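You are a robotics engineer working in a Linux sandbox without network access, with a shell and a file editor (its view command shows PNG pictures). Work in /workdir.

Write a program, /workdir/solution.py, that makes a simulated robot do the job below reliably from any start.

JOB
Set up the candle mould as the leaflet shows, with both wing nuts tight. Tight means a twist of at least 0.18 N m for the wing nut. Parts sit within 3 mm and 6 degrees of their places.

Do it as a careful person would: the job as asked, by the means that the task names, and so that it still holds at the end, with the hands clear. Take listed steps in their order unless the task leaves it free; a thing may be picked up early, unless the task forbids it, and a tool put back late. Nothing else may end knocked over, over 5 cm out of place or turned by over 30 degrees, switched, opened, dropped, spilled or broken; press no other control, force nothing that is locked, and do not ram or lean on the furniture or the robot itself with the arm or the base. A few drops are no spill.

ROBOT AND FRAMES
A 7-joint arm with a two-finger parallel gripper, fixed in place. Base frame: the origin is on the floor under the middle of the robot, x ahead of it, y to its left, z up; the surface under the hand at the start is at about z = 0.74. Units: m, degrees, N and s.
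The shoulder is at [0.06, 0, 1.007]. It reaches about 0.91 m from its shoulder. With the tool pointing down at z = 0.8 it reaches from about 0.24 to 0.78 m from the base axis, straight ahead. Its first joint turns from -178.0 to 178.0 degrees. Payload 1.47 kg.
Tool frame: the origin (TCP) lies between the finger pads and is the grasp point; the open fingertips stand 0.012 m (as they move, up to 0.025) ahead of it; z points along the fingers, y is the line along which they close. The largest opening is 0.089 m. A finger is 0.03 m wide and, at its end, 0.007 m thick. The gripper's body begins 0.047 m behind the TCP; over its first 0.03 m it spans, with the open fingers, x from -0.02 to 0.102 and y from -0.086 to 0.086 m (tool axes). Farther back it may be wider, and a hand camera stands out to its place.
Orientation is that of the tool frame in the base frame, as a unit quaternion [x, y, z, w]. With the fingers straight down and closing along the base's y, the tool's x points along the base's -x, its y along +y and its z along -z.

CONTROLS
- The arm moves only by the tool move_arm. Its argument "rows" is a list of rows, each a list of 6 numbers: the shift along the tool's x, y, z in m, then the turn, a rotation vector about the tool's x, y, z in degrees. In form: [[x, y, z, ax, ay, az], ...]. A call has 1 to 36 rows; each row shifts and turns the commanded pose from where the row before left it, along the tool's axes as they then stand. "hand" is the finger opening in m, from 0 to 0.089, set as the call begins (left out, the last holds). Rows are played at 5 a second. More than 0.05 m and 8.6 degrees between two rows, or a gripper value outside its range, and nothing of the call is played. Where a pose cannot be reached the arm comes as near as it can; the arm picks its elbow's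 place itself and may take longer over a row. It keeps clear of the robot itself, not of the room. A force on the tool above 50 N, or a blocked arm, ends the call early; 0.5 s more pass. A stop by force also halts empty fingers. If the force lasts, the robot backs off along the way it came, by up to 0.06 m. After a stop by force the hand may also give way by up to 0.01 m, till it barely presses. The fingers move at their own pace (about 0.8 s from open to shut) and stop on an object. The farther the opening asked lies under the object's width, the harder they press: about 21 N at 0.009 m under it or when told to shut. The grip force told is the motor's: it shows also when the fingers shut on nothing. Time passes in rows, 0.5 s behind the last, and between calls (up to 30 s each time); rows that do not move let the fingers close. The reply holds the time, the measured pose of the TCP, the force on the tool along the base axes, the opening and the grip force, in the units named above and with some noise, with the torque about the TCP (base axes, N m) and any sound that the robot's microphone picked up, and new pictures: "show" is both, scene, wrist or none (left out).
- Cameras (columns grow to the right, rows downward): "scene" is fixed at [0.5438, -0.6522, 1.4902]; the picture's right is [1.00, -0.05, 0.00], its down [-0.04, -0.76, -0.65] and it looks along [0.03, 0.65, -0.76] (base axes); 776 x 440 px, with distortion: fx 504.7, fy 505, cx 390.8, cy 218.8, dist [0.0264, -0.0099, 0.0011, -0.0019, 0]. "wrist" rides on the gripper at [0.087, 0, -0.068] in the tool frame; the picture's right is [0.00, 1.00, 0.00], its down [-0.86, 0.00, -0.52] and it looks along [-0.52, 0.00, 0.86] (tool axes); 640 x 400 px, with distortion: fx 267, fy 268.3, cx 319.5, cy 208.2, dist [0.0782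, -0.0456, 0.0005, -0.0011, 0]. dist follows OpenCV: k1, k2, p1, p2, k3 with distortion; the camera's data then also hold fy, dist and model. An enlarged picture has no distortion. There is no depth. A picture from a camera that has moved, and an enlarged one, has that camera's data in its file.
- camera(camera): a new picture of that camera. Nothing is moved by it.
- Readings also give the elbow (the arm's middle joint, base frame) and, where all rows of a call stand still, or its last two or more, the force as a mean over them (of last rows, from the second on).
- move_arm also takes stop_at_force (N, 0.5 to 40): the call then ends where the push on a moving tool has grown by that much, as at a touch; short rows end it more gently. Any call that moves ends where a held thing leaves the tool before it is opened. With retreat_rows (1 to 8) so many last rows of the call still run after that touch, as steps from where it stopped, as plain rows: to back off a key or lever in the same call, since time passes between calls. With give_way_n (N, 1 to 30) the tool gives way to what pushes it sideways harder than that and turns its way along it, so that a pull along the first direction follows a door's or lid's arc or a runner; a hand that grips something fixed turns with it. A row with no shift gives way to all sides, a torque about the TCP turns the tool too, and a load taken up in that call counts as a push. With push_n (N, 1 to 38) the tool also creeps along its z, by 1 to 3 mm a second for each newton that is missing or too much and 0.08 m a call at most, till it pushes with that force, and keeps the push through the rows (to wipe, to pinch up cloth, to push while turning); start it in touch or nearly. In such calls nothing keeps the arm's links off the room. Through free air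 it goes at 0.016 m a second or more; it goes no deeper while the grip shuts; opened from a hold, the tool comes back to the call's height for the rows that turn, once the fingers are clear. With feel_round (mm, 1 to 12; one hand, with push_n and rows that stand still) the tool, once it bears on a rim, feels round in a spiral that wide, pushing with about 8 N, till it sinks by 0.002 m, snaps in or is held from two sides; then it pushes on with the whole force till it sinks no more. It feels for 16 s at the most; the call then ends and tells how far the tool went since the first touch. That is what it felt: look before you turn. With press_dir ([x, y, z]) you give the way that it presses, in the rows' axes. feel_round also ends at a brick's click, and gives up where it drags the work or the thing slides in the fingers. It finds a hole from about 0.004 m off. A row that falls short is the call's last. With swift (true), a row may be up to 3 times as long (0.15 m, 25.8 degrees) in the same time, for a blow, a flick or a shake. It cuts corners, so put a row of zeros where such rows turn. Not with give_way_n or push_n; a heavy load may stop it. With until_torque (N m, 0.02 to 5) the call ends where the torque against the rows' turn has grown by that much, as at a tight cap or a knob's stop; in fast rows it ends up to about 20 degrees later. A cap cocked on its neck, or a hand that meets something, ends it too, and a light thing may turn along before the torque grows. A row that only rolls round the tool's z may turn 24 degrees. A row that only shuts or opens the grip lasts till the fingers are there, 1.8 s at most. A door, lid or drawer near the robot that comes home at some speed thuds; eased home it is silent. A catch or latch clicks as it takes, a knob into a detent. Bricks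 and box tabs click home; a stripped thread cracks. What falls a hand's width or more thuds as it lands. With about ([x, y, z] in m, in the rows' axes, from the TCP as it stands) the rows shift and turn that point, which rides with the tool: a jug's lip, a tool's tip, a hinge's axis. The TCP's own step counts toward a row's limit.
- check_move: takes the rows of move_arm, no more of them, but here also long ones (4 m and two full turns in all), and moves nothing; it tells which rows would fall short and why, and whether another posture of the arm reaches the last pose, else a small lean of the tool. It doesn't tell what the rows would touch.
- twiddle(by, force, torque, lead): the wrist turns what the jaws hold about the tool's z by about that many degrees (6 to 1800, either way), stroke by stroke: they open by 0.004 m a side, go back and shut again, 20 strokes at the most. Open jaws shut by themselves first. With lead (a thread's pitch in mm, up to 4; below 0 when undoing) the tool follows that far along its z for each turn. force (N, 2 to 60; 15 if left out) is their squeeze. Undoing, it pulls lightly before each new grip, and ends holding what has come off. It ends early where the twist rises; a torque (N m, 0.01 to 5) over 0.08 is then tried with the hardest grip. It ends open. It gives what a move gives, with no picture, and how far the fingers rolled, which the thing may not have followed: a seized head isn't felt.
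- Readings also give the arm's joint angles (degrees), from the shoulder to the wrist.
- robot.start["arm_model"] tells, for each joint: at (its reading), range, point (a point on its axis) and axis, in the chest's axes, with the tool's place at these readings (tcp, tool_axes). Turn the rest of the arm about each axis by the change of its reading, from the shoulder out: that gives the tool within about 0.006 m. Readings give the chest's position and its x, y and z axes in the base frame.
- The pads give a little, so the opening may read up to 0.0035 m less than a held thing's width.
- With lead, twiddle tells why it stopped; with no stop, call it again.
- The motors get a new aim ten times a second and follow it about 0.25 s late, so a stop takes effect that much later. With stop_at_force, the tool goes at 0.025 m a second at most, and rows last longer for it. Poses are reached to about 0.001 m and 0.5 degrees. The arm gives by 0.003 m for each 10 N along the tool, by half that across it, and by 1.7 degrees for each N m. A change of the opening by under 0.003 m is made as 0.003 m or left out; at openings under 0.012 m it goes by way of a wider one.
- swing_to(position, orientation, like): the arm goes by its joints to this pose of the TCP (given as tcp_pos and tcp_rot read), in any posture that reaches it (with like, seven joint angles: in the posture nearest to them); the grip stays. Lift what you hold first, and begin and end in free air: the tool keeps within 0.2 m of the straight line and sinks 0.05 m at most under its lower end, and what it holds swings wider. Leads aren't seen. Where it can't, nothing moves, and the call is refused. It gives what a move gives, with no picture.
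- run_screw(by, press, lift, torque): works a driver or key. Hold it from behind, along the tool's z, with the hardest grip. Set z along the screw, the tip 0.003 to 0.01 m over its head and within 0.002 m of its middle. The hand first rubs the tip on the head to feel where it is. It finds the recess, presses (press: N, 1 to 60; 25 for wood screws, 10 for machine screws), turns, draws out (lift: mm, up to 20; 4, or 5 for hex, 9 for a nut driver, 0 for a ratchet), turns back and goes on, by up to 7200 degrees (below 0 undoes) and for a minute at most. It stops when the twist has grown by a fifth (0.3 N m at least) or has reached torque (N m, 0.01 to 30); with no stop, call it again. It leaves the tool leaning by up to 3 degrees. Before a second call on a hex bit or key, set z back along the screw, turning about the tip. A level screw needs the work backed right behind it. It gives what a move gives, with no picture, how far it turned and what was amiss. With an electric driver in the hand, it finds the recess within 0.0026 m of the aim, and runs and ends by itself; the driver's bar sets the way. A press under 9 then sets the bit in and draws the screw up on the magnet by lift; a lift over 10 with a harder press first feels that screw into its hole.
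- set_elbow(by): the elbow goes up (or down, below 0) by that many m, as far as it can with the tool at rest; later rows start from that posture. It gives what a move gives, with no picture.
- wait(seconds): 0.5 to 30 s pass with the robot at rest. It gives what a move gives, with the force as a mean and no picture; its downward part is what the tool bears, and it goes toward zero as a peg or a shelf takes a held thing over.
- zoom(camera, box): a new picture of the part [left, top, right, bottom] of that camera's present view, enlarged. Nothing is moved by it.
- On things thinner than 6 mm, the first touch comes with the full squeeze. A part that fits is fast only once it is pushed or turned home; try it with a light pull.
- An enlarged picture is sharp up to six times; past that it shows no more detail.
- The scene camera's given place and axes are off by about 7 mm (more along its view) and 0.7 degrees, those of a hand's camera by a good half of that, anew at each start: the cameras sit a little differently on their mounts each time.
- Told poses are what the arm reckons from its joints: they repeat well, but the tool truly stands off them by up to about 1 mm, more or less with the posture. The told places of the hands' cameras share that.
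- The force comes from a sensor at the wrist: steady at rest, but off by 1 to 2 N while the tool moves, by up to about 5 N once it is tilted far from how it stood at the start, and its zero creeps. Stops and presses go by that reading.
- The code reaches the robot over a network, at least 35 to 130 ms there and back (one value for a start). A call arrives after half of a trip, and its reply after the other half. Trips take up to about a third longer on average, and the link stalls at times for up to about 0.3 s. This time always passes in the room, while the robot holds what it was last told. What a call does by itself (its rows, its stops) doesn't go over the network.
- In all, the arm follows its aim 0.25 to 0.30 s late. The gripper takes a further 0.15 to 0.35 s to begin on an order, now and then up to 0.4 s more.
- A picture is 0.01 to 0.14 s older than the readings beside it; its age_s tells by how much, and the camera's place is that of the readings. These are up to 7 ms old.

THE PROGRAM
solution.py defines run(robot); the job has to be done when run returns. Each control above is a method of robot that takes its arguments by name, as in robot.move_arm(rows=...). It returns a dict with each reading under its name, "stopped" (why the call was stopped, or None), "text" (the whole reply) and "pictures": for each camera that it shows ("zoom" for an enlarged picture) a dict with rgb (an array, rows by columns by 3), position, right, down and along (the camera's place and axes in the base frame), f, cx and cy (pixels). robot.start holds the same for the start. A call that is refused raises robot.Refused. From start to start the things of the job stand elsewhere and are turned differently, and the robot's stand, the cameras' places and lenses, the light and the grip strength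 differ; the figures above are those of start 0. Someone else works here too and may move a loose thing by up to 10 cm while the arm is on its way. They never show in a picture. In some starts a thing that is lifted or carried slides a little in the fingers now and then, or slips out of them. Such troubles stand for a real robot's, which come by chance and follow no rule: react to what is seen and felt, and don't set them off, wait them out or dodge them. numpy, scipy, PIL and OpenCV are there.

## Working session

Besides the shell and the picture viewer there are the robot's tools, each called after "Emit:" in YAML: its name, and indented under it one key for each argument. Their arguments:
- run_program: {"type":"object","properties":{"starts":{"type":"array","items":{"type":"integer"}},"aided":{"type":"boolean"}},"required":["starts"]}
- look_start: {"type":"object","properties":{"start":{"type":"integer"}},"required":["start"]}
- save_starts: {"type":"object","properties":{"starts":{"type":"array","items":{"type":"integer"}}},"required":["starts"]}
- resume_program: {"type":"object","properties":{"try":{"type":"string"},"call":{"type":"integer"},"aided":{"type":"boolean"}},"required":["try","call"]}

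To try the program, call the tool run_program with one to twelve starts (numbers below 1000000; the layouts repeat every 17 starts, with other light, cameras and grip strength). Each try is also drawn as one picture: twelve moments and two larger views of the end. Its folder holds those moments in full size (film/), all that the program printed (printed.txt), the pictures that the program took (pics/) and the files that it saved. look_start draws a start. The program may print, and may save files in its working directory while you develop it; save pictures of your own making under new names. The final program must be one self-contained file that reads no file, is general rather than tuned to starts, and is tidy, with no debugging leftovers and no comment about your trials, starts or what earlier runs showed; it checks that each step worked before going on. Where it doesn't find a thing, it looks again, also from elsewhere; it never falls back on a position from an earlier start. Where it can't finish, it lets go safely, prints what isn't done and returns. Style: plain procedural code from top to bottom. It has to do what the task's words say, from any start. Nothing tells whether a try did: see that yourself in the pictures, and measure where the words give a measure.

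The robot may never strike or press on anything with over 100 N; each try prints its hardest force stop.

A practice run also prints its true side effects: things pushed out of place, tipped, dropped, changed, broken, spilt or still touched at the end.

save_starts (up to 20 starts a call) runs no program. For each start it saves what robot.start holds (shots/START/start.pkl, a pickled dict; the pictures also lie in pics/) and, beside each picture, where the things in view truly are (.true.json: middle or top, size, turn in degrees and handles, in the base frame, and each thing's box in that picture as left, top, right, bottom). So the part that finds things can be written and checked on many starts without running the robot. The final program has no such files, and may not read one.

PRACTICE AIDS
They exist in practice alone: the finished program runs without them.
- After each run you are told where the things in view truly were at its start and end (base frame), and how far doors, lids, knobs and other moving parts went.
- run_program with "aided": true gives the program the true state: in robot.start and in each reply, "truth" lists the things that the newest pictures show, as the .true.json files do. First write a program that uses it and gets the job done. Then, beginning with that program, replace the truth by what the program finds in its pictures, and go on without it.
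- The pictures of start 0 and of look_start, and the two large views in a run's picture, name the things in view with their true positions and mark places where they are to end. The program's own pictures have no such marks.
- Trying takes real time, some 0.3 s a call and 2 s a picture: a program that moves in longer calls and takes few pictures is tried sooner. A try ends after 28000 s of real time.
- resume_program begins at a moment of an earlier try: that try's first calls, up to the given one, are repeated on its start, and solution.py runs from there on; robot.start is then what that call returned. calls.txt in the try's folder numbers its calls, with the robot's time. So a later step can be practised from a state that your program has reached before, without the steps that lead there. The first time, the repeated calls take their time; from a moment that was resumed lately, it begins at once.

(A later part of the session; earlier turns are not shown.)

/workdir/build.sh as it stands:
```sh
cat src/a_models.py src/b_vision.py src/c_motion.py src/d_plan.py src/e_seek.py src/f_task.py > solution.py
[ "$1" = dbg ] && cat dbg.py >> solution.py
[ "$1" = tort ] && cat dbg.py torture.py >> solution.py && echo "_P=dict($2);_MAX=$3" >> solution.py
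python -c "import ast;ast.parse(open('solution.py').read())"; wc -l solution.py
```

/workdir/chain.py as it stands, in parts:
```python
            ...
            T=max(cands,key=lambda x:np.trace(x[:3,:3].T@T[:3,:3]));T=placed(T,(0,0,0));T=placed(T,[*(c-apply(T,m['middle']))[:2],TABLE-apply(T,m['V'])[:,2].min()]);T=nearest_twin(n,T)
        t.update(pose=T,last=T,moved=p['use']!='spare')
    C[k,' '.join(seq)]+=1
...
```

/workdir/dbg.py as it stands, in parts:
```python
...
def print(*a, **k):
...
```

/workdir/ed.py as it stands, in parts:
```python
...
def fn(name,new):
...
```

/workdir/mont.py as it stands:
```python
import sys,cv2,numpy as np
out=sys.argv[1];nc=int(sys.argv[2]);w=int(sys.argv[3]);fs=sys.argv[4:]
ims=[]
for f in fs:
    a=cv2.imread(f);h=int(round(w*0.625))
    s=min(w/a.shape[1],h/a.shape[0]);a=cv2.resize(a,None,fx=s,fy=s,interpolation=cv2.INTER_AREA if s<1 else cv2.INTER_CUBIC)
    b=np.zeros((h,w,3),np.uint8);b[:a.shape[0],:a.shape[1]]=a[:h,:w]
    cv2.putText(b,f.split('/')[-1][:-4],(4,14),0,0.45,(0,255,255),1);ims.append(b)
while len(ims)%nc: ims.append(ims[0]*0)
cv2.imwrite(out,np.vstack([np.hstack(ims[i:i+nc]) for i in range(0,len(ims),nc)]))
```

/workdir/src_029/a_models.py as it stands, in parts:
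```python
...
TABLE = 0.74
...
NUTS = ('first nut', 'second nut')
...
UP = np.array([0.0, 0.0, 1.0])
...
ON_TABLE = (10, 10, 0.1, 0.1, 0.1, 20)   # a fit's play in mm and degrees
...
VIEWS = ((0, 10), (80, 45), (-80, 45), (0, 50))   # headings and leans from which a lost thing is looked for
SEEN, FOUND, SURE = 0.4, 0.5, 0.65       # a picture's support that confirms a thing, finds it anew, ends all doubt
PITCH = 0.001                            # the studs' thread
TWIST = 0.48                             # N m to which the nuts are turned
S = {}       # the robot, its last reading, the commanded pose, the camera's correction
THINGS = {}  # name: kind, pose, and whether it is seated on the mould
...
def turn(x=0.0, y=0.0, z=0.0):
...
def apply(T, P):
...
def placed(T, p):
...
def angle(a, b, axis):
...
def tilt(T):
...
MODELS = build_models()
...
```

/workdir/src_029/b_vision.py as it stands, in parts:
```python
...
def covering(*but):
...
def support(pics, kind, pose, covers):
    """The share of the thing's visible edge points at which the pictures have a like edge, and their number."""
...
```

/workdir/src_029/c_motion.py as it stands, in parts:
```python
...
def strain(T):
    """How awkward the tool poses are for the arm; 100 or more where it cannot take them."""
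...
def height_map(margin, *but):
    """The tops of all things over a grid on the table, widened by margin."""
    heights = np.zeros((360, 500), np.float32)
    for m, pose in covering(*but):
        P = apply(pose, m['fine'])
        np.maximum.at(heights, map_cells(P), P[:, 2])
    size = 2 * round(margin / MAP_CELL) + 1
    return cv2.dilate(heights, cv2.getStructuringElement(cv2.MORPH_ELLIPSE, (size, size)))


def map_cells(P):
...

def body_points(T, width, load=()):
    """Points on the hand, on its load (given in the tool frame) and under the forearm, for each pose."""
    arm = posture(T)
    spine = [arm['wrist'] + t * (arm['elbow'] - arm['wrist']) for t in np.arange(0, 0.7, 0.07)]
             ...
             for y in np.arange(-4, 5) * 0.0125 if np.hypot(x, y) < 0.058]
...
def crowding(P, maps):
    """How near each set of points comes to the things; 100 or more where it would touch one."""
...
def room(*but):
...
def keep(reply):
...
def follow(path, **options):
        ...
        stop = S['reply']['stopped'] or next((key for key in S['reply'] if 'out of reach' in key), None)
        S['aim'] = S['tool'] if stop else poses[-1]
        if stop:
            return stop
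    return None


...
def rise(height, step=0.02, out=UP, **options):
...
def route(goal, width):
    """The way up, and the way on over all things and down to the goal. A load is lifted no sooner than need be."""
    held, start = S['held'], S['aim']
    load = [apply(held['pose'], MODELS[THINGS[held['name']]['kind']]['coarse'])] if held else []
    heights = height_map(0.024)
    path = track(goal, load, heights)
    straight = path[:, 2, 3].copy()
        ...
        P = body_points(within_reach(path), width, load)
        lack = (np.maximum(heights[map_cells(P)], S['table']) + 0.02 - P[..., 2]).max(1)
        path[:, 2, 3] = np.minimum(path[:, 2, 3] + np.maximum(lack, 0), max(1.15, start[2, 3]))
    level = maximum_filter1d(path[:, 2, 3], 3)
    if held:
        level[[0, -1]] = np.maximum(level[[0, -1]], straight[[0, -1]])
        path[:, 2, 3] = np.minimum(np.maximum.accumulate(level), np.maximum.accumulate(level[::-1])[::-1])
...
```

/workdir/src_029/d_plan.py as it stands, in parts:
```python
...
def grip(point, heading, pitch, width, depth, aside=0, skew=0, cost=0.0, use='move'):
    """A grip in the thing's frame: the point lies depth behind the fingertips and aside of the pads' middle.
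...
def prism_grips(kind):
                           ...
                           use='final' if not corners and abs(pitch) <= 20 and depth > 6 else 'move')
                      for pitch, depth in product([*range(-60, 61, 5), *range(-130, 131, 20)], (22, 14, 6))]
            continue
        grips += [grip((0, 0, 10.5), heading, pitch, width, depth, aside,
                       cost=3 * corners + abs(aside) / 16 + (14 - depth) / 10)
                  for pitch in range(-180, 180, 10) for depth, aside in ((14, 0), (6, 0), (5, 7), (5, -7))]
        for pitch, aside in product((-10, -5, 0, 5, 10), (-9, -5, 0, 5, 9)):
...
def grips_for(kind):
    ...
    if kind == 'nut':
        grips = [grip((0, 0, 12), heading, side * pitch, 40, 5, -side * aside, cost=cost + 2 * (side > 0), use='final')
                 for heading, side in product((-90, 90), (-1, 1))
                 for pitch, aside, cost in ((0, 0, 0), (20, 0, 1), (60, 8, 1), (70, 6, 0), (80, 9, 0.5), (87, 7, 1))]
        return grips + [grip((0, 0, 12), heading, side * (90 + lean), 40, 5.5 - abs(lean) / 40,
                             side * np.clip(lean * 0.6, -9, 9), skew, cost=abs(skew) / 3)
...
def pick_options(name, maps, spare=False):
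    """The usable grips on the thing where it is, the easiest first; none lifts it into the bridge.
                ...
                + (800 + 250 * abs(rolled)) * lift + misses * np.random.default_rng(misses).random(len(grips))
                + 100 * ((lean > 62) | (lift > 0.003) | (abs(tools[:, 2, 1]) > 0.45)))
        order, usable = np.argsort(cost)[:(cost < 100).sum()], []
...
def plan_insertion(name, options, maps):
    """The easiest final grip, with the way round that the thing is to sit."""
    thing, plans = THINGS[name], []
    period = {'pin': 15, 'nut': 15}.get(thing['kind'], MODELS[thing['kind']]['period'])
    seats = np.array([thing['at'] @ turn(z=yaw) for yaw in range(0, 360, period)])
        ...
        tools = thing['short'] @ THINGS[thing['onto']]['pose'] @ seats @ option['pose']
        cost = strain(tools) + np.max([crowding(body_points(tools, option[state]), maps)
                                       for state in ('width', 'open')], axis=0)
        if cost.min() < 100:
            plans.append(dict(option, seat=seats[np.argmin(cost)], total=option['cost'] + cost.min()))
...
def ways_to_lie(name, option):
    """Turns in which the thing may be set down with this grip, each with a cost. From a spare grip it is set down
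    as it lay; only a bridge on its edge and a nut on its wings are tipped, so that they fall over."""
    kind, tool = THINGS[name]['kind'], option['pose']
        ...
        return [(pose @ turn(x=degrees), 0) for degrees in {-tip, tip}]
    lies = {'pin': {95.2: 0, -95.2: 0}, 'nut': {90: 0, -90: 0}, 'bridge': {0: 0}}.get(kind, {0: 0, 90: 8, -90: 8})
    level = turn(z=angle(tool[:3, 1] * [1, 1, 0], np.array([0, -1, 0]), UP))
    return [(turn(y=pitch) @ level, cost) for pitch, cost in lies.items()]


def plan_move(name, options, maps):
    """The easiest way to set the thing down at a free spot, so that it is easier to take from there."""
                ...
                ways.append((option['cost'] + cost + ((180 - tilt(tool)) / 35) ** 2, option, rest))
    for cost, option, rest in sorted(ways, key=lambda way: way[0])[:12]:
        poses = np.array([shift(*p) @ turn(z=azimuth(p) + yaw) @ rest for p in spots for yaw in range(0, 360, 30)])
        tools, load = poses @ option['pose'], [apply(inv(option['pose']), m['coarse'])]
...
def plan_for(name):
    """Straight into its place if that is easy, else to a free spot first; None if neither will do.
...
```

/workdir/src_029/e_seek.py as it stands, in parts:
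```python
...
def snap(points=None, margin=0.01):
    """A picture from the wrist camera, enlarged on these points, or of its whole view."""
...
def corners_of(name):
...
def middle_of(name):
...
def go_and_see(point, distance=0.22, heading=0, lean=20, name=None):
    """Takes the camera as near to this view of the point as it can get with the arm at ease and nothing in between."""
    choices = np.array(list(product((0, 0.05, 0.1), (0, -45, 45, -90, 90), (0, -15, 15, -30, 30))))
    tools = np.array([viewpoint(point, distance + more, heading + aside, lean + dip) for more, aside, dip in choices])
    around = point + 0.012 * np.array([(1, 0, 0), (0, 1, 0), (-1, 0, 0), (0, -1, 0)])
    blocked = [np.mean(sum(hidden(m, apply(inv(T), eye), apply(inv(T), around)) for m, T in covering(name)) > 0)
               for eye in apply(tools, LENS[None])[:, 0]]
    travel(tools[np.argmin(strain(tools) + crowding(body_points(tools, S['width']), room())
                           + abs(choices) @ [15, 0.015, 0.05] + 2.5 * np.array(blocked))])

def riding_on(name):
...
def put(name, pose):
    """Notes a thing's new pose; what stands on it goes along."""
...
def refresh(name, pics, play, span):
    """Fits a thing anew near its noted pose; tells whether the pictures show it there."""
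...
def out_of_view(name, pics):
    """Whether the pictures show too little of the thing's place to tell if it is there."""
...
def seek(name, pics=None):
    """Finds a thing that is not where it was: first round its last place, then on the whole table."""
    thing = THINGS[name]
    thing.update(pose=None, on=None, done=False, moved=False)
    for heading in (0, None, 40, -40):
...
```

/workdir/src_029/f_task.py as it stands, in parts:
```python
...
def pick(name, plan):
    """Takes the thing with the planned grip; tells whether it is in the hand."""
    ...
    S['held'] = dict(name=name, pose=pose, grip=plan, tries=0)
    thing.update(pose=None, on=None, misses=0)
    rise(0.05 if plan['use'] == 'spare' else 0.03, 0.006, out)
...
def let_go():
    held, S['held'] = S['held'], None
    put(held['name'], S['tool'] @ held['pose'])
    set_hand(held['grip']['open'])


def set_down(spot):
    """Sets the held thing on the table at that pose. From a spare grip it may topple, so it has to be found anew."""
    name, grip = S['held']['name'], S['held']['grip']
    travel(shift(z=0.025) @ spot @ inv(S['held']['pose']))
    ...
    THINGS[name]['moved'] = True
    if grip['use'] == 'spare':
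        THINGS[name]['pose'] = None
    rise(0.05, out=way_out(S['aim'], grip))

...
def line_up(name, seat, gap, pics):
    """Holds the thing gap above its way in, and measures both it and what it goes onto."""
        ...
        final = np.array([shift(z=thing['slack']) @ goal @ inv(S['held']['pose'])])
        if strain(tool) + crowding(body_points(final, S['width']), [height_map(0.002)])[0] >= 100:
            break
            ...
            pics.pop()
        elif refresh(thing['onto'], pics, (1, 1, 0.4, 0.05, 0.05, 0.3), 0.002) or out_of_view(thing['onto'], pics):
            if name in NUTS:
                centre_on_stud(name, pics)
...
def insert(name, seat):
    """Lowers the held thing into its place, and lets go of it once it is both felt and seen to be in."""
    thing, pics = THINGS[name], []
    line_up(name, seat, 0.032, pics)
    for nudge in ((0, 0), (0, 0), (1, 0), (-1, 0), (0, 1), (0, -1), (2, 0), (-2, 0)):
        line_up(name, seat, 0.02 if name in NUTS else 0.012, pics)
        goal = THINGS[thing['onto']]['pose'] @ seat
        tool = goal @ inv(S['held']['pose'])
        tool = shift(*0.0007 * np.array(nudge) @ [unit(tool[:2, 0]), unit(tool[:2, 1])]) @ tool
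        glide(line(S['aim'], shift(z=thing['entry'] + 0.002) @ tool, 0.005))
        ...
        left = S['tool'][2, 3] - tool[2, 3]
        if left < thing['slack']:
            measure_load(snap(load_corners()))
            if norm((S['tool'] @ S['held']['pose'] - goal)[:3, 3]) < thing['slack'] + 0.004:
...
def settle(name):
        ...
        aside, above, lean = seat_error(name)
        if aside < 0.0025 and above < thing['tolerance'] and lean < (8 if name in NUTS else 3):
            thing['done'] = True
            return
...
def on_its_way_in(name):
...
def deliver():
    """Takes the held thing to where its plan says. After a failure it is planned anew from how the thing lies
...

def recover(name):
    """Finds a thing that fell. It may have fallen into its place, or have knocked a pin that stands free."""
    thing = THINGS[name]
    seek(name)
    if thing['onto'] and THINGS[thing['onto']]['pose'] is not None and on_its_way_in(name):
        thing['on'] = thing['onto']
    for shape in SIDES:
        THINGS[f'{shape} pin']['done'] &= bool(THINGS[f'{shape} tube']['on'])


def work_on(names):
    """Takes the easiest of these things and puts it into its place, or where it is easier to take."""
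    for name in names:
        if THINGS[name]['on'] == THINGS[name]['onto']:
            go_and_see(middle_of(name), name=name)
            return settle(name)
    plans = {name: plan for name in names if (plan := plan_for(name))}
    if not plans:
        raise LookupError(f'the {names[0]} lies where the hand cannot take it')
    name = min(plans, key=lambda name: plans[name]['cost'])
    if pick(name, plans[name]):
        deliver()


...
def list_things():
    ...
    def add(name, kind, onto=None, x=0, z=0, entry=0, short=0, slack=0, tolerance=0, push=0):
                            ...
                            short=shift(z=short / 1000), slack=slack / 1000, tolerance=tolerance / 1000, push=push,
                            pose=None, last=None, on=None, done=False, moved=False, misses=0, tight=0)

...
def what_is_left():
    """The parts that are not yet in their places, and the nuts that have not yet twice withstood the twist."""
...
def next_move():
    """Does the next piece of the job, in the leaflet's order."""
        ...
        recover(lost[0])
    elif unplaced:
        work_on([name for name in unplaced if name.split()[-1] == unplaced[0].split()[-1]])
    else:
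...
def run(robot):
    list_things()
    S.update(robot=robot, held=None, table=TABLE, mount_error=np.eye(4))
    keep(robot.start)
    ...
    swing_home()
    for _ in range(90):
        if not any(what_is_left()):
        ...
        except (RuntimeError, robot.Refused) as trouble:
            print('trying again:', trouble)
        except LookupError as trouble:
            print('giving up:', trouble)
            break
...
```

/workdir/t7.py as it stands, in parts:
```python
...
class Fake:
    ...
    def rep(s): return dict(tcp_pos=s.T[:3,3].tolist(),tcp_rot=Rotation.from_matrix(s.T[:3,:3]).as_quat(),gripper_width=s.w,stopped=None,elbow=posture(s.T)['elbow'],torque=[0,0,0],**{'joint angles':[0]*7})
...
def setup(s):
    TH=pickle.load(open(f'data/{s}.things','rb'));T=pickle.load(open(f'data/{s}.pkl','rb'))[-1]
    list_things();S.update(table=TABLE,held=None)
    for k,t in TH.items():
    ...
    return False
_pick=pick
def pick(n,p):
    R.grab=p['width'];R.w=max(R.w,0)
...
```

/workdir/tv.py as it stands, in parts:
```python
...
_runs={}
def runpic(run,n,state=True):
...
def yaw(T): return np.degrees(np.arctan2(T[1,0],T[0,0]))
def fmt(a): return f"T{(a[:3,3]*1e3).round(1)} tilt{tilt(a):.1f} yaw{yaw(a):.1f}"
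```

```bash
cd /workdir && cat ed.py && cat cover.py && cat > e3.py <<'E'
from ed import *
# --- motion
rep('''    """The tops of all things over a grid on the table, widened by margin."""
    heights = np.zeros((360, 500), np.float32)
    for m, pose in covering(*but):
''','''    """The tops of all things over a grid on the table, widened by margin.
    The base and the block count at their last places while they are being looked for."""
    heights = np.zeros((360, 500), np.float32)
    sought = [(MODELS[name], t['last']) for name, t in THINGS.items()
              if not t['onto'] and t['pose'] is None and t['last'] is not None]
    for m, pose in covering(*but) + sought:
''')
rep('''def body_points(T, width, load=()):''','''def load_points():
    """Points on the thing in the hand, in the tool frame: a list of one set or of none."""
    held = S['held']
    return [apply(held['pose'], MODELS[THINGS[held['name']]['kind']]['coarse'])] if held else []


def body_points(T, width, load=()):''')
rep('''        S['aim'] = S['tool'] if stop else poses[-1]
        if stop:
''','''        S['aim'] = S['tool'] if stop else poses[-1]
        if stop and 'left the tool' in stop:
            keep(S['robot'].wait(seconds=1))
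        if stop:
''')
rep('''    """The way up, and the way on over all things and down to the goal. A load is lifted no sooner than need be."""
    held, start = S['held'], S['aim']
    load = [apply(held['pose'], MODELS[THINGS[held['name']]['kind']]['coarse'])] if held else []
    heights = height_map(0.024)
''','''    """The way up, and the way on over all things and down to the goal.
    A load is lifted no sooner than need be, and has room to slide in the fingers."""
    start, load, heights = S['aim'], load_points(), height_map(0.024)
''')
rep('''        lack = (np.maximum(heights[map_cells(P)], S['table']) + 0.02 - P[..., 2]).max(1)
''','''        lack = (np.maximum(heights[map_cells(P)] + 0.008 * len(load), S['table']) + 0.02 - P[..., 2]).max(1)
''')
rep('''    if held:
        level[[0, -1]]''','''    if load:
        level[[0, -1]]''')
# --- grips
rep('''                      for pitch, depth in product([*range(-60, 61, 5), *range(-130, 131, 20)], (22, 14, 6))]
''','''                      for pitch, depth in product([*range(-60, 61, 5), *range(-130, 131, 20)], (22, 14, 6))]
            grips += [grip((0, 0, z), heading, side * pitch, width, depth, cost=3 * corners + (38 - depth) / 8 + more)
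                      for (z, more), side, pitch, depth in product(((50, 0), (30, 0), (12, 2)), (-1, 1),
                                                                   range(30, 151, 15), (14, 6))]
''')
rep('''        grips = [grip((0, 0, 12), heading, side * pitch, 40, 5, -side * aside, cost=cost + 2 * (side > 0), use='final')
                 for heading, side in product((-90, 90), (-1, 1))
                 for pitch, aside, cost in ((0, 0, 0), (20, 0, 1), (60, 8, 1), (70, 6, 0), (80, 9, 0.5), (87, 7, 1))]
''','''        grips = [grip((0, 0, 12), heading, side * pitch, 40, depth, -side * aside,
                      cost=cost + 2 * (side > 0), use='final' if aside >= 0 else 'move')
                 for heading, side in product((-90, 90), (-1, 1))
                 for pitch, depth, aside, cost in ((0, 9, 0, 0), (20, 5, 0, 1), (60, 5, 8, 1), (70, 5, 6, 0),
                                                   (80, 5, 9, 0.5), (87, 5, 7, 1), (89, 5, -5, 0))]
''')
rep('''+ 100 * ((lean > 62) | (lift > 0.003) | (abs(tools[:, 2, 1]) > 0.45)))''','''+ 100 * ((lean > 62) | (lift > 0.003 - abs(rolled) / 10000) | (abs(tools[:, 2, 1]) > 0.45)))''')
rep('''    thing, plans = THINGS[name], []
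    period =''','''    thing, plans, bare = THINGS[name], [], [height_map(0, name)]
    period =''')
rep('''        cost = strain(tools) + np.max([crowding(body_points(tools, option[state]), maps)
                                       for state in ('width', 'open')], axis=0)
''','''        cost = (strain(tools) + crowding(body_points(tools, option['open']), maps)
                + crowding(body_points(tools, option['width']), bare))
''')
rep('''    """Turns in which the thing may be set down with this grip, each with a cost. From a spare grip it is set down
    as it lay; only a bridge on its edge and a nut on its wings are tipped, so that they fall over."""''','''    """Turns in which the thing may be set down with this grip, each with a cost. A nut is best stood on its foot,
    or so nearly that it rights itself. From a spare grip a thing is set down as it lay; only a bridge on its edge
    and a nut on its wings are tipped, so that they fall over."""''')
rep('''    lies = {'pin': {95.2: 0, -95.2: 0}, 'nut': {90: 0, -90: 0}, 'bridge': {0: 0}}.get(kind, {0: 0, 90: 8, -90: 8})
    level = turn(z=angle(tool[:3, 1] * [1, 1, 0], np.array([0, -1, 0]), UP))
    return [(turn(y=pitch) @ level, cost) for pitch, cost in lies.items()]
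''','''    lies = {'pin': {95.2: 0}, 'nut': {0: 0, 15: 1, 30: 2, 90: 14}, 'bridge': {0: 0}}.get(kind, {0: 0, 90: 8})
    level = turn(z=angle(tool[:3, 1] * [1, 1, 0], np.array([0, -1, 0]), UP))
    return [(turn(y=pitch) @ level, cost) for tip, cost in lies.items() for pitch in {-tip, tip}]
''')
rep('''    for cost, option, rest in sorted(ways, key=lambda way: way[0])[:12]:
''','''    for tried, (cost, option, rest) in enumerate(sorted(ways, key=lambda way: way[0])):
        if tried >= (12 if plans else 60):
            break
''')
# --- looking
rep('''    """Takes the camera as near to this view of the point as it can get with the arm at ease and nothing in between."""
''','''    """Takes the camera as near to this view of the point as it can get with the arm at ease and nothing in between.
    With a load it keeps farther off."""
    distance += 0.12 * bool(S['held'])
''')
rep('''crowding(body_points(tools, S['width']), room())
''','''crowding(body_points(tools, S['width'], load_points()), room())
''')
rep('''thing.update(pose=None, on=None, done=False, moved=False)''','''thing.update(pose=None, on=None, done=False, moved=False, strayed=True)''')
# --- task
rep('''thing.update(pose=None, on=None, misses=0)''','''thing.update(pose=None, on=None, strayed=False)''')
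rep('''    put(held['name'], S['tool'] @ held['pose'])
''','''    put(held['name'], S['tool'] @ held['pose'])
    THINGS[held['name']]['misses'] = 0
''')
rep('''    """Sets the held thing on the table at that pose. From a spare grip it may topple, so it has to be found anew."""''','''    """Sets the held thing on the table at that pose.
    A nut rolls or rights itself, and from a spare grip anything may topple: these have to be found anew."""''')
rep('''    if grip['use'] == 'spare':
        THINGS[name]['pose'] = None
    rise(''','''    if grip['use'] == 'spare' or name in NUTS:
        THINGS[name]['pose'] = None
    rise(''')
rep('''[height_map(0.002)])[0] >= 100''','''[height_map(0)])[0] >= 100''')
rep('''        elif refresh(thing['onto'], pics, (1, 1, 0.4, 0.05, 0.05, 0.3), 0.002) or out_of_view(thing['onto'], pics):
''','''        elif any(refresh(below, pics, (1, 1, 0.4, 0.05, 0.05, 0.3), 0.002) or out_of_view(below, pics)
                 for below in (thing['onto'], 'base')):
''')
rep('''    """Lowers the held thing into its place, and lets go of it once it is both felt and seen to be in."""
    thing, pics = THINGS[name], []
    line_up(name, seat, 0.032, pics)
    for nudge in ((0, 0), (0, 0), (1, 0), (-1, 0), (0, 1), (0, -1), (2, 0), (-2, 0)):
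''','''    """Lowers the held thing into its place, and lets go of it once it is both felt and seen to be in.
    If it stops short it is tried a little to the sides, and with a little more slack each time."""
    thing, pics = THINGS[name], []
    if 'tube' in name:
        line_up(name, seat, ABOVE_PIN, [])
    line_up(name, seat, 0.032, pics)
    for attempt, nudge in enumerate(((0, 0), (0, 0), (1, 0), (-1, 0), (0, 1), (0, -1), (2, 0), (-2, 0))):
''')
rep('''        if left < thing['slack']:
''','''        if left < thing['slack'] + 0.0002 * attempt:
''')
rep('''PITCH = 0.001 ''','''ABOVE_PIN = 0.12                         # a tube this far above its seal is clear of the pin
PITCH = 0.001 ''')
rep('''        if aside < 0.0025 and above < thing['tolerance'] and lean < (8 if name in NUTS else 3):
''','''        home = aside < 0.0025 and above < thing['tolerance'] and lean < (8 if name in NUTS else 3)
        if home or riding_on(name) and on_its_way_in(name):
''')
fn('recover','''def recover(name):
    """Finds a thing that is lost. It may have fallen into its place."""
    thing = THINGS[name]
    seek(name)
    if thing['onto'] and THINGS[thing['onto']]['pose'] is not None and on_its_way_in(name):
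        thing['on'] = thing['onto']


def check_mould():
    """Looks whether a mishap has shifted the base or a part that stands open on it; such a part is no longer done."""
    pics = []
    for view in VIEWS[1:3]:
        go_and_see(middle_of('base'), 0.3, *view, name='base')
        pics.append(snap(corners_of('base')))
    if not refresh('base', pics, ON_TABLE, 0.005):
        seek('base')
    for name in riding_on('base'):
        kind, pose = THINGS[name]['kind'], THINGS[name]['pose']
        share, count = support(pics, kind, pose, covering(name))
        if share < FOUND and count > support(pics, kind, pose, [])[1] / 2:
            THINGS[name]['done'] = False
    S['mishap'] = False
''')
rep('''    """Takes the easiest of these things and puts it into its place, or where it is easier to take."""''','''    """Takes one of these things and puts it into its place, or where it is easier to take.
    A thing that has strayed comes first, as it may lie in the others' way; else the easiest does."""''')
rep('''key=lambda name: plans[name]['cost'])''','''key=lambda name: (not THINGS[name]['strayed'], plans[name]['cost']))''')
rep('''moved=False, misses=0, tight=0)''','''moved=False, strayed=False, misses=0, tight=0)''')
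rep('''    elif unplaced:
''','''    elif S['mishap']:
        check_mould()
    elif unplaced:
''')
rep('''S.update(robot=robot, held=None, ''','''S.update(robot=robot, held=None, mishap=False, ''')
rep('''            print('trying again:', trouble)
''','''            print('trying again:', trouble)
            S['mishap'] = True
''')
rep('for _ in range(90):','for _ in range(120):')
E
python3 e3.py && sed -i "s/list_things();S.update(table=TABLE,held=None)/list_things();S.update(table=TABLE,held=None,mishap=False)/" t7.py && echo ok
```

```text
import glob
def rep(old,new):
    hits=[f for f in glob.glob('src/*.py') if old in open(f).read()]
    assert len(hits)==1 and open(hits[0]).read().count(old)==1,(hits,old)
    s=open(hits[0]).read();open(hits[0],'w').write(s.replace(old,new))
def fn(name,new):
    f=[f for f in glob.glob('src/*.py') if f'\ndef {name}(' in open(f).read()];assert len(f)==1,name
    s=open(f[0]).read();a=s.index(f'\ndef {name}(')+1
    b=s.find('\n\n\n',a); b=len(s)-1 if b<0 else b
    open(f[0],'w').write(s[:a]+new.strip('\n')+s[b:])
exec(open('tv.py').read())
from collections import Counter
D=pickle.load(open('data/drops102.pkl','rb'))+pickle.load(open('data/drops110.pkl','rb'))
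def stage(i):
    d=D[i];list_things()
    for k,t in d['things'].items(): THINGS[k].update({a:b for a,b in t.items() if a in ('pose','last','on','done')})
    S.update(table=TABLE,held=None,mount_error=np.eye(4));THINGS[d['name']].update(pose=d['pose'],last=d['pose'],on=None,moved=False);return d['name']
def how(i):
    d=D[i];n=stage(i);m=MODELS[THINGS[n]['kind']];c=apply(d['pose'],m['middle']);b=apply(inv(THINGS['base']['pose']),c)
    return f"{i} L{d['layout']%17} {n} c{(c*1e3).round()} base{(b*1e3).round()} tilt{tilt(d['pose']):.0f} low{(corners_of(n)[:,2].min()-TABLE)*1e3:.0f}"
if __name__=='__main__':
    part,key=int(sys.argv[1]),sys.argv[2].split(',');C=Counter();t0=time.time()
    idx=[int(a) for a in sys.argv[3:]] or [i for i,d in enumerate(D) if d['name'].split()[-1] in key]
    for i in idx[part::2]:
        n=stage(i);k=n.split()[-1]
        if on_its_way_in(n): C[k,'in']+=1;continue
        p=plan_for(n)
        r='none' if not p else 'final' if 'seat' in p else 'spare' if p['use']=='spare' else 'move';C[k,r]+=1
        if r=='none' or len(sys.argv)>3: print(how(i),r,p and (round(p['cost'],1),p['width'],round(180-tilt(THINGS[n]['pose']@p['pose']))),flush=True)
    print(sorted(C.items()),round(time.time()-t0))
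ok
```

```bash
cd /workdir && grep -c "check_mould" src/f_task.py
export OMP_NUM_THREADS=1 OPENBLAS_NUM_THREADS=1
(python3 t7.py 102 103 104 105 106 107 108 109 110 > o1.txt 2>&1 &  python3 t7.py 111 112 113 114 115 116 117 118 > o2.txt 2>&1; wait); cat o1.txt o2.txt | cut -c1-330
```

```text
2
0 22 931 strained: set() robe 1.8/3.2 MOVE | brge 2.0/2.1 MOVE
Traceback (most recent call last):
  File "/workdir/t7.py", line 40, in <module>
    try: next_move()
         ~~~~~~~~~^^
  File "<string>", line 1616, in next_move
  File "<string>", line 1458, in recover
  File "<string>", line 1139, in seek
  File "<string>", line 1116, in hints
  File "<string>", line 1061, in best_poses
  File "<string>", line 1038, in candidates
  File "<string>", line 376, in unexplained
TypeError: 'NoneType' object is not subscriptable
Traceback (most recent call last):
  File "/workdir/t7.py", line 40, in <module>
    try: next_move()
         ~~~~~~~~~^^
  File "<string>", line 1616, in next_move
  File "<string>", line 1458, in recover
  File "<string>", line 1139, in seek
  File "<string>", line 1116, in hints
  File "<string>", line 1061, in best_poses
  File "<string>", line 1038, in candidates
  File "<string>", line 376, in unexplained
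TypeError: 'NoneType' object is not subscriptable
```

```bash
cd /workdir && python3 - <<'E'
s=open('t7.py').read()
s=s.replace("_pick=pick\n","""def seek(n,*a):
    T=THINGS[n]['last'];out.append(f'tip{tilt(T):.0f}')
    T=placed(turn(z=yaw(T)),[*T[:2,3],TABLE]) if tilt(T)<40 else placed(T@turn(z=17),T[:3,3])
    THINGS[n].update(pose=T,last=T,moved=False,strayed=True)
_pick=pick
""")
open('t7.py','w').write(s)
s=open('chain.py').read()
s=s.replace("        t.update(pose=T,last=T,moved=p['use']!='spare')","""        elif k=='nut':
            seq[-1]+=f'{tilt(T):.0f}';T=placed(turn(z=yaw(T)),[*T[:2,3],TABLE]) if tilt(T)<40 else placed(T@turn(z=angle(T[:3,0],T[:3,0]*[1,1,0],T[:3,2])+17),[*T[:2,3],TABLE+.008])
        t.update(pose=T,last=T,moved=p['use']!='spare' and k!='nut')""")
open('chain.py','w').write(s)
E
export OMP_NUM_THREADS=1 OPENBLAS_NUM_THREADS=1
(python3 t7.py 102 103 104 105 106 107 108 109 110 > o1.txt 2>&1 &  python3 t7.py 111 112 113 114 115 116 117 118 > o2.txt 2>&1; wait); cat o1.txt o2.txt | cut -c1-330
```

```text
0 22 931 strained: set() robe 1.8/3.2 MOVE | brge 2.0/2.1 MOVE
1 20 890 strained: set() brge 1.0/1.0 MOVE | seut 6.5/8.9 MOVE | tip30
2 22 1088 strained: set() sibe 0.9/1.6 MOVE | robe 3.7/5.9 MOVE | seut 4.4/19.2 MOVE | tip90
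3 17 959 strained: set() roal 2.9/4.2 MOVE | brge 6.5/6.9 MOVE
4 22 882 strained: set() sial 2.2/3.3 MOVE
5 15 902 strained: set() brge 2.3/2.6 MOVE | seut 5.7/7.1
6 14 813 strained: set() sial 6.1/7.1 MOVE
7 17 935 strained: set() roal 3.3/4.5 MOVE | robe 2.3/4.1 MOVE
8 17 887 strained: {'first nut'} brge 1.5/1.7 MOVE | seut 4.0/6.3 MOVE | tip30
9 19 973 strained: set() robe 1.8/3.7 MOVE | seut 4.4/18.8 MOVE | tip90
10 20 931 strained: {None} sibe 8.4/11.1 MOVE | seut 1.4/15.6 MOVE | tip90
11 20 849 strained: set() sibe 1.9/3.3 MOVE | seut 4.0/5.8
12 17 849 strained: set() brge 3.1/3.1 MOVE
13 16 841 strained: set() sqal 1.0/5.6 | sqbe 2.6/5.0 MOVE
14 24 827 strained: {'second nut'} brge 1.2/5.9
15 21 794 strained: set() 
16 21 894 strained: set() robe 1.0/2.0 MOVE | fiut 6.3/21.1 MOVE | tip90
```

```bash
cd /workdir && export OMP_NUM_THREADS=1 OPENBLAS_NUM_THREADS=1
(timeout 560 python3 chain.py 0 nut > o1.txt 2>&1 & timeout 560 python3 chain.py 1 tube > o2.txt 2>&1; wait); cat o1.txt o2.txt | cut -c1-700
```

```text
676 L14 second nut c[ 604. -203.  747.] base[152.  -0.   7.] tilt118 low-0 ['none'] None
680 L14 second nut c[ 602. -202.  749.] base[151.  -2.   9.] tilt81 low-0 ['none'] None
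[(('nut', 'SEAT'), 69), (('nut', 'move30 SEAT'), 2), (('nut', 'move90 SEAT'), 23), (('nut', 'none'), 2), (('nut', 'spare SEAT'), 29)] 58
[(('tube', 'SEAT'), 27), (('tube', 'move SEAT'), 3), (('tube', 'move move SEAT'), 2)] 27
```

```bash
cd /workdir && cat res.py; cat > q4.py <<'E'
exec(open('tv.py').read())
def show(run,n,name):
    runpic(run,n);THINGS[name].update(misses=0,moved=False);t0=time.time();p=plan_for(name);T=THINGS[name]['pose']
    print(run,n,name,fmt(T),'->',p and (p['use'],'seat' in p,round(p['cost'],1),round(p['total'],1),p['width'],'tool',fmt(T@p['pose']),'in thing',(p['pose'][:3,3]*1e3).round(),'spot',fmt(p['spot']) if 'spot' in p else ''),round(time.time()-t0))
for n in (114,124): show('029_start161',n,'first nut')
_runs.clear()
for n in (83,108,132,173): show('029_start159',n,'six-sided tube')
E
python3 q4.py
```

```text
import sys,pickle,base64,zlib,subprocess
run,n,exp=sys.argv[1:4]
P=pickle.load(open(f'runs/{run}/pics.pkl','rb'));p=P[int(n)];v=P[0]['view']
st=dict(things=p['things'],mount=p['mount'],table=p['table'],held=p['held'],view={k:x for k,x in v.items() if k!='rgb'},tool=P[0]['tool'])
subprocess.run('sh build.sh',shell=True)
s=open('solution.py').read()+f'''
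import pickle,base64,zlib
_st=pickle.loads(zlib.decompress(base64.b64decode({base64.b64encode(zlib.compress(pickle.dumps(st)))!r})))
def run(robot):
    list_things()
    for k,t in _st['things'].items(): THINGS[k].update({{a:b for a,b in t.items() if a in ('pose','last','on','done')}})
    S.update(robot=robot,held=_st['held'],table=_st['table'],mount_error=_st['mount']);keep(robot.start);S['aim']=S['tool']
    S['lens']=picture_record(dict(_st['view'],rgb=np.zeros((400,640,3),np.uint8)),_st['tool'],[])
    experiment()
'''+open(exp).read()+open('dbg.py').read()
open('solution.py','w').write(s)
029_start161 114 first nut T[393.1 313.6 747.4] tilt90.3 yaw41.5 -> ('final', True, np.float64(1.7), np.float64(5.3), 0.04, 'tool', 'T[397.2 308.6 765.9] tilt169.7 yaw-48.4', 'in thing', array([ 5., 18.,  6.]), 'spot', '') 0
029_start161 124 first nut T[407.1 298.  747.6] tilt90.1 yaw-137.9 -> ('final', True, np.float64(1.2), np.float64(5.0), 0.04, 'tool', 'T[402.6 302.6 765.9] tilt169.9 yaw132.0', 'in thing', array([-5., 18.,  6.]), 'spot', '') 0
029_start159 83 six-sided tube T[692.5 242.9 759.6] tilt60.4 yaw-83.0 -> ('move', False, np.float64(7.7), np.float64(16.3), 0.046, 'tool', 'T[670.8 231.8 789. ] tilt148.6 yaw-0.7', 'in thing', array([ 8., 14., 34.]), 'spot', 'T[ 465.8 -311.5  766.4] tilt90.0 yaw-42.0') 0
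029_start159 108 six-sided tube T[709.8 241.  762. ] tilt73.8 yaw-85.6 -> ('move', False, np.float64(7.2), np.float64(15.8), np.float64(0.053116224765445565), 'tool', 'T[681.3 238.7 778.4] tilt178.8 yaw4.4', 'in thing', array([-0.,  8., 32.]), 'spot', 'T[ 465.8 -311.5  762.9] tilt90.0 yaw-42.0') 0
029_start159 132 six-sided tube T[712.4 239.3 762.7] tilt75.9 yaw85.9 -> ('move', False, np.float64(7.3), np.float64(15.9), np.float64(0.053116224765445565), 'tool', 'T[683.2 241.6 778.1] tilt178.8 yaw-4.1', 'in thing', array([-0., -8., 32.]), 'spot', 'T[ 412.2 -371.   762.9] tilt90.0 yaw-42.0') 0
029_start159 173 six-sided tube T[715.1 253.3 761.6] tilt76.5 yaw88.7 -> ('move', False, np.float64(7.0), np.float64(15.6), np.float64(0.053116224765445565), 'tool', 'T[685.5 254.  784.8] tilt178.5 yaw-1.3', 'in thing', array([ -0., -16.,  34.]), 'spot', 'T[ 465.8 -311.5  762.9] tilt90.0 yaw138.0') 0
```

```bash
cd /workdir && cat > exp1.py <<'E'

def experiment():
    n='first nut';THINGS['second nut']['done']=True;S['mishap']=True
    next_move()
    print([k for k,t in THINGS.items() if t['onto'] and not t['done']])
    for k in range(3):
        maps=room(n);plan=plan_move(n,pick_options(n,maps),maps)
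        if pick(n,plan): deliver();break
    for k in range(8):
        if not what_is_left()[0]: break
        try: next_move()
        except RuntimeError as e: print(e)
E
python3 res.py 029_start161 113 exp1.py; sed -n 399,403p runs/029_start161/calls.txt
```

```text
1659 solution.py
399 712.1 s move_arm
400 713.5 s move_arm
401 713.6 s zoom
402 715.3 s move_arm
403 716.7 s set_elbow
```

Emit:
resume_program:
  try: "029_start161"
  call: 401

```text
start 161: the program ran to its end; ended at 843 s after 53 calls; force stops 0; side effects: none; picture: runs/030_start161/film.png
truly, at the start (base frame, m): round seal middle [0.688, -0.065, 0.752], turned -103.0 degrees; round mould tube middle [0.443, 0.6, 0.78], turned 23.0 degrees; wick pin middle [0.494, 0.508, 0.797], turned 117.0 degrees; square seal middle [0.775, -0.002, 0.752], turned 87.0 degrees; square mould tube middle [0.664, 0.499, 0.78], turned -123.0 degrees; wick pin middle [0.516, 0.464, 0.797], turned 117.0 degrees; six-sided seal middle [0.589, -0.189, 0.752], turned 170.0 degrees; six-sided mould tube middle [0.404, 0.251, 0.78], turned 124.0 degrees; wick pin middle [0.539, 0.419, 0.797], turned 117.0 degrees; wick bridge middle [0.761, 0.248, 0.747], turned 123.0 degrees; wing nut middle [0.497, 0.092, 0.748], turned -58.0 degrees; wing nut middle [0.561, 0.006, 0.748], turned -115.0 degrees; pin block middle [0.516, 0.464, 0.748], turned -63.0 degrees; mould base middle [0.605, 0.2, 0.81], turned -90.0 degrees
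truly, at the end (base frame, m): round seal middle [0.606, 0.269, 0.767], turned -45.0 degrees; round mould tube middle [0.605, 0.269, 0.811], turned 51.0 degrees; wick pin middle [0.605, 0.133, 0.821], turned 119.0 degrees; square seal middle [0.605, 0.201, 0.767], turned 180.0 degrees; square mould tube middle [0.605, 0.201, 0.811], turned -90.0 degrees; wick pin middle [0.605, 0.201, 0.821], turned 45.0 degrees; six-sided seal middle [0.605, 0.132, 0.767], turned -90.0 degrees; six-sided mould tube middle [0.606, 0.133, 0.811], turned 150.0 degrees; wick pin middle [0.606, 0.269, 0.821], turned 150.0 degrees; wick bridge middle [0.605, 0.2, 0.858], turned -90.0 degrees; wing nut middle [0.605, 0.319, 0.881], turned 165.0 degrees; wing nut middle [0.605, 0.081, 0.881], turned 165.0 degrees; mould base middle [0.605, 0.2, 0.81], turned -90.0 degrees; pin block middle [0.516, 0.464, 0.748], turned -63.0 degrees; leaflet middle [0.957, 0.183, 0.873], turned -89.0 degrees
['first nut']
calls 53 pics 17 cpu 44 time 842.7 [] [0, 0]
```

```bash
cd /workdir && cut -c1-205 runs/030_start161/log.txt | grep -v "travel" | head -40; python3 mont.py m.png 3 426 runs/030_start161/v/00[1245].jpg runs/030_start161/v/01[03].jpg
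```

```text
   2  714.9  elbow {'by': 0.06540881054572532} [-32.5, 43.5, 16.5, 93.6, 66.0, 96.6, -135.0] [0.2691, -0.116, 1.1851]
   6  724.8  refresh base pic2 share 0.77 d[ 0.8 -0.5  0. ] r[ 0.   0.  -0.2] T[604.9 200.4 739.4] tilt0.1 yaw-89.9
   6  724.8  PRINT ['first nut']
   6  724.8  > pick first nut {'width': 0.04, 'cost': 0.091, 'total': 5.772}move
   8  728.3    refresh first nut pic3 share 0.86 d[0.2 0.3 0. ] r[ 0.3 -0.5  0. ] T[393.3 313.9 747.5] tilt90.2 yaw41.5
   8  728.3    refresh first nut pic3 share 0.87 d[ 0. -0.  0.] r[-0.1 -0.  -0.1] T[393.3 313.9 747.5] tilt90.1 yaw41.4
  10  731.3    < sink 0.0260 6 0.0050 [   0.    0. 1000.] = False z768.7 err[0.7 0.1 0.4] F[0.3, -0.1, -0.9] w0.0504 g0.0 J[7, 21, 32, 131, -18, 31, 102]
  11  733.6    < sink 0.0100 2.5000 0.0010 [   0.    0. 1000.] = True z763.4 err[0.5 0.4 0. ] F[0.0, -0.3, -0.5] w0.0508 g0.7 J[7, 21, 31, 131, -19, 30, 102]
  12  735.2    < set_hand 0.0280 = None z764.8 err[0.3 0.5 1.4] F[-0.8, -0.9, 2.7] w0.0392 g28.1 J[7, 21, 32, 131, -19, 31, 102]
  13  737.3  < pick = True 
  13  737.3  > set_down T[398.6 311.4 743.4] tilt30.0 yaw54.9
  15  740.3    < measure_load pic4 = True pic4 share 0.59 d[-0.  0. -0.] r[-0.  0. -0.] T[399.8 312.1 768.5] tilt30.2 yaw55.1 held [-16.9  -0.2  17.6] vs plan [ 0.1 -0.2  0.4] [ 0.9 -0.2  0.1]
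  17  743.7    < sink 0.0400 3 = True z767.3 err[ 0.9 -0.3  0. ] F[-1.1, 1.7, -0.8] w0.0392 g27.5 J[50, 40, 17, 109, -61, 83, 154]
  18  745.1    < set_hand 0.0505 = None z767.3 err[ 0.9 -0.3  0. ] F[-1.0, 1.5, -1.2] w0.0504 g0.0 J[50, 40, 17, 109, -61, 83, 154]
  19  746.5  > recover first nut
  19  746.5    > seek first nut
  27  766.0      < hints [pic5 pic6 pic7 pic8] first nut arr = [[397.5 316.5 749.2] [408.7 335.4 739.4] [532.7 379.4 739.4]] 
  31  804.2      refresh first nut pic10 share 0.75 d[ 0.1 -0.3  1. ] r[-0.4  0.7 -1. ] T[397.5 316.3 740.4] tilt0.8 yaw-128.8
  31  804.2      < inspect first nut [397.5 316.5 749.2] = True pic10 share 0.75 d[ 0.1 -0.3  1. ] r[-0.4  0.7 -1. ] T[397.5 316.3 740.4] tilt0.8 yaw-128.8 -> T[397.5 316.3 740.4] tilt0.8 yaw-128.8 TRUE 
  31  804.2  > pick first nut {'width': 0.04, 'cost': 0.068, 'total': 1.089}final>seat
  33  811.9    refresh first nut pic11 share 0.80 d[ 0.1 -0.2 -0.1] r[-0.  -0.2  2.2] T[397.6 316.1 740.4] tilt0.6 yaw-126.6
  33  811.9    refresh first nut pic11 share 0.79 d[-0. -0. -0.] r[-0.3  0.2  0.3] T[397.6 316.1 740.3] tilt0.9 yaw-126.3
  35  815.1    < sink 0.0300 6 0.0050 [   0.    0. 1000.] = False z766.9 err[ 0.5  0.2 -0.3] F[0.0, 0.4, -0.7] w0.0504 g0.1 J[102, 37, -59, 126, 48, 45, 45]
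  36  816.7    < set_hand 0.0280 = None z767.0 err[ 0.4  0.3 -0.2] F[0.0, 0.3, -0.5] w0.04 g27.6 J[102, 37, -59, 126, 48, 45, 45]
  37  818.7  < pick = True 
  37  818.7  > insert first nut T[-119.    0.  131.] tilt0.0 yaw75.0
  38  818.7    elbow {'by': 0.05078117060151643} [79.3, 18.6, -36.3, 128.6, 18.1, 38.2, 65.9] [0.1151, 0.1249, 1.2712]
  40  825.1    < measure_load pic12 = True pic12 share 0.74 d[-0.2 -0.3 -0.1] r[-1.6  1.   0.2] T[605.3 318.7 909.1] tilt0.9 yaw-15.7 held [-0.3 -0.  27.6] vs plan [-0.3 -0.   0.7] [0.1 1.  1.2]
  40  825.1    refresh base pic12 share 0.73 d[-0.3  0.2  0. ] r[ 0.  0. -0.] T[604.6 200.5 739.4] tilt0.1 yaw-90.0
  40  825.1    < centre_on_stud first nut [pic12] = None pic12 share 0.51 d[ 0.  0. -0.] r[-0. -0.  0.] T[604.6 319.6 739.5] tilt0.1 yaw-90.0
  42  827.0    < measure_load pic13 = True pic13 share 0.74 d[-0.1 -0.2 -0.2] r[-0.1  0.2 -0.2] T[604.9 319.5 898.3] tilt0.7 yaw-15.2 held [-1.2  0.1 27.6] vs plan [-1.2  0.1  0.7] [0.5 0.2 1.8]
  42  827.0    refresh base pic13 share 0.77 d[-0.  -0.1  0.1] r[ 0.  0. -0.] T[604.6 200.4 739.5] tilt0.1 yaw-90.0
  42  827.0    < centre_on_stud first nut [pic12 pic13] = None pic13 share 0.58 d[-0.  0. -0.] r[-0.  0. -0.] T[604.6 319.5 739.6] tilt0.1 yaw-90.0
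  44  831.1    < sink 0.0130 4 0.0015 = True z905.2 err[-0.  -0.3  0. ] F[-0.6, 0.0, -1.4] w0.04 g28.2 J[43, 36, -17, 78, 10, 66, -52]
  47  833.4    < measure_load pic14 = True pic14 share 0.75 d[0.  0.1 0.1] r[-0.  0. -0.] T[604.8 319.9 899.1] tilt0.4 yaw-14.8 held [-0.8  0.  27.8] vs plan [-0.8  0.   0.9] [0.6 0.2 1.7]
  47  833.4    refresh base pic14 share 0.78 d[ 0.  -0.1  0. ] r[ 0.  0. -0.] T[604.6 200.4 739.5] tilt0.1 yaw-90.0
  47  833.4    < centre_on_stud first nut [pic12 pic13 pic14] = None pic14 share 0.59 d[-0.   0.1 -0. ] r[-0.  0. -0.] T[604.6 319.4 739.6] tilt0.1 yaw-90.0
  49  838.7    < sink 0.0130 4 0.0015 = True z898.0 err[-0.1 -0.5  0. ] F[0.0, 0.4, -0.4] w0.04 g28.5 J[42, 36, -16, 79, 10, 65, -51]
  50  838.7    < measure_load pic15 = True pic15 share 0.77 d[-0.1 -0.4 -0.3] r[-1.4  0.1  0. ] T[604.7 318.7 870.2] tilt0.4 yaw-15.4 held [-1.   0.  27.8] vs plan [-1.   0.   0.9] [ 0.6 -0.1  1.8]
  51  841.3    < set_hand 0.0505 = None z897.9 err[-0.1 -0.5 -0.1] F[0.0, 0.7, -0.9] w0.0504 g0.0 J[42, 36, -16, 79, 10, 65, -51]
```

View /workdir/m.png

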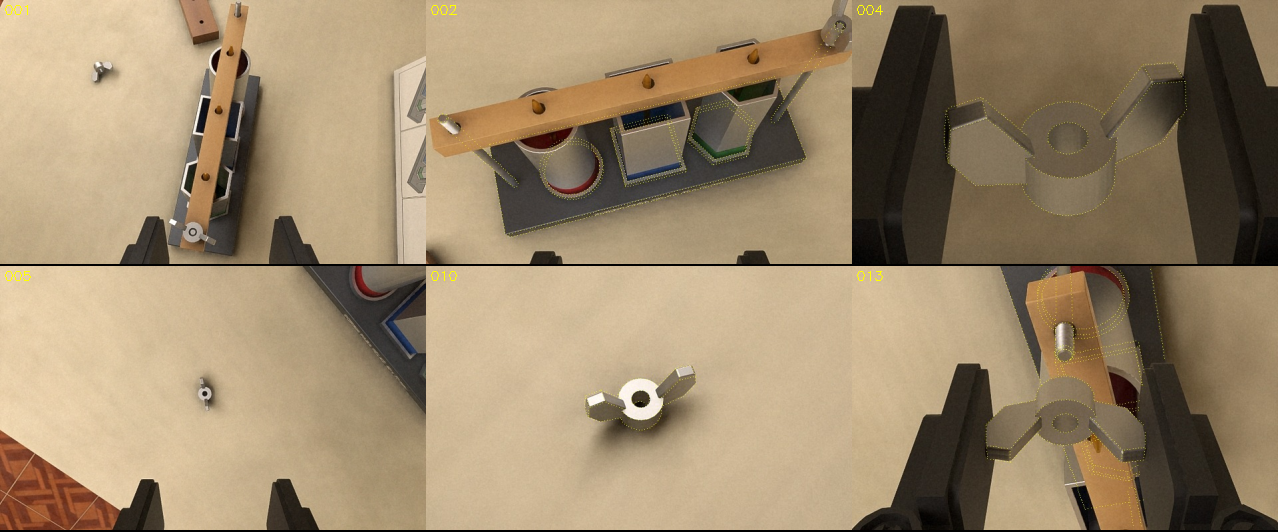

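```bash
cd /workdir && cp -r src src_031 && sh build.sh dbg
```

```text
1742 solution.py
```

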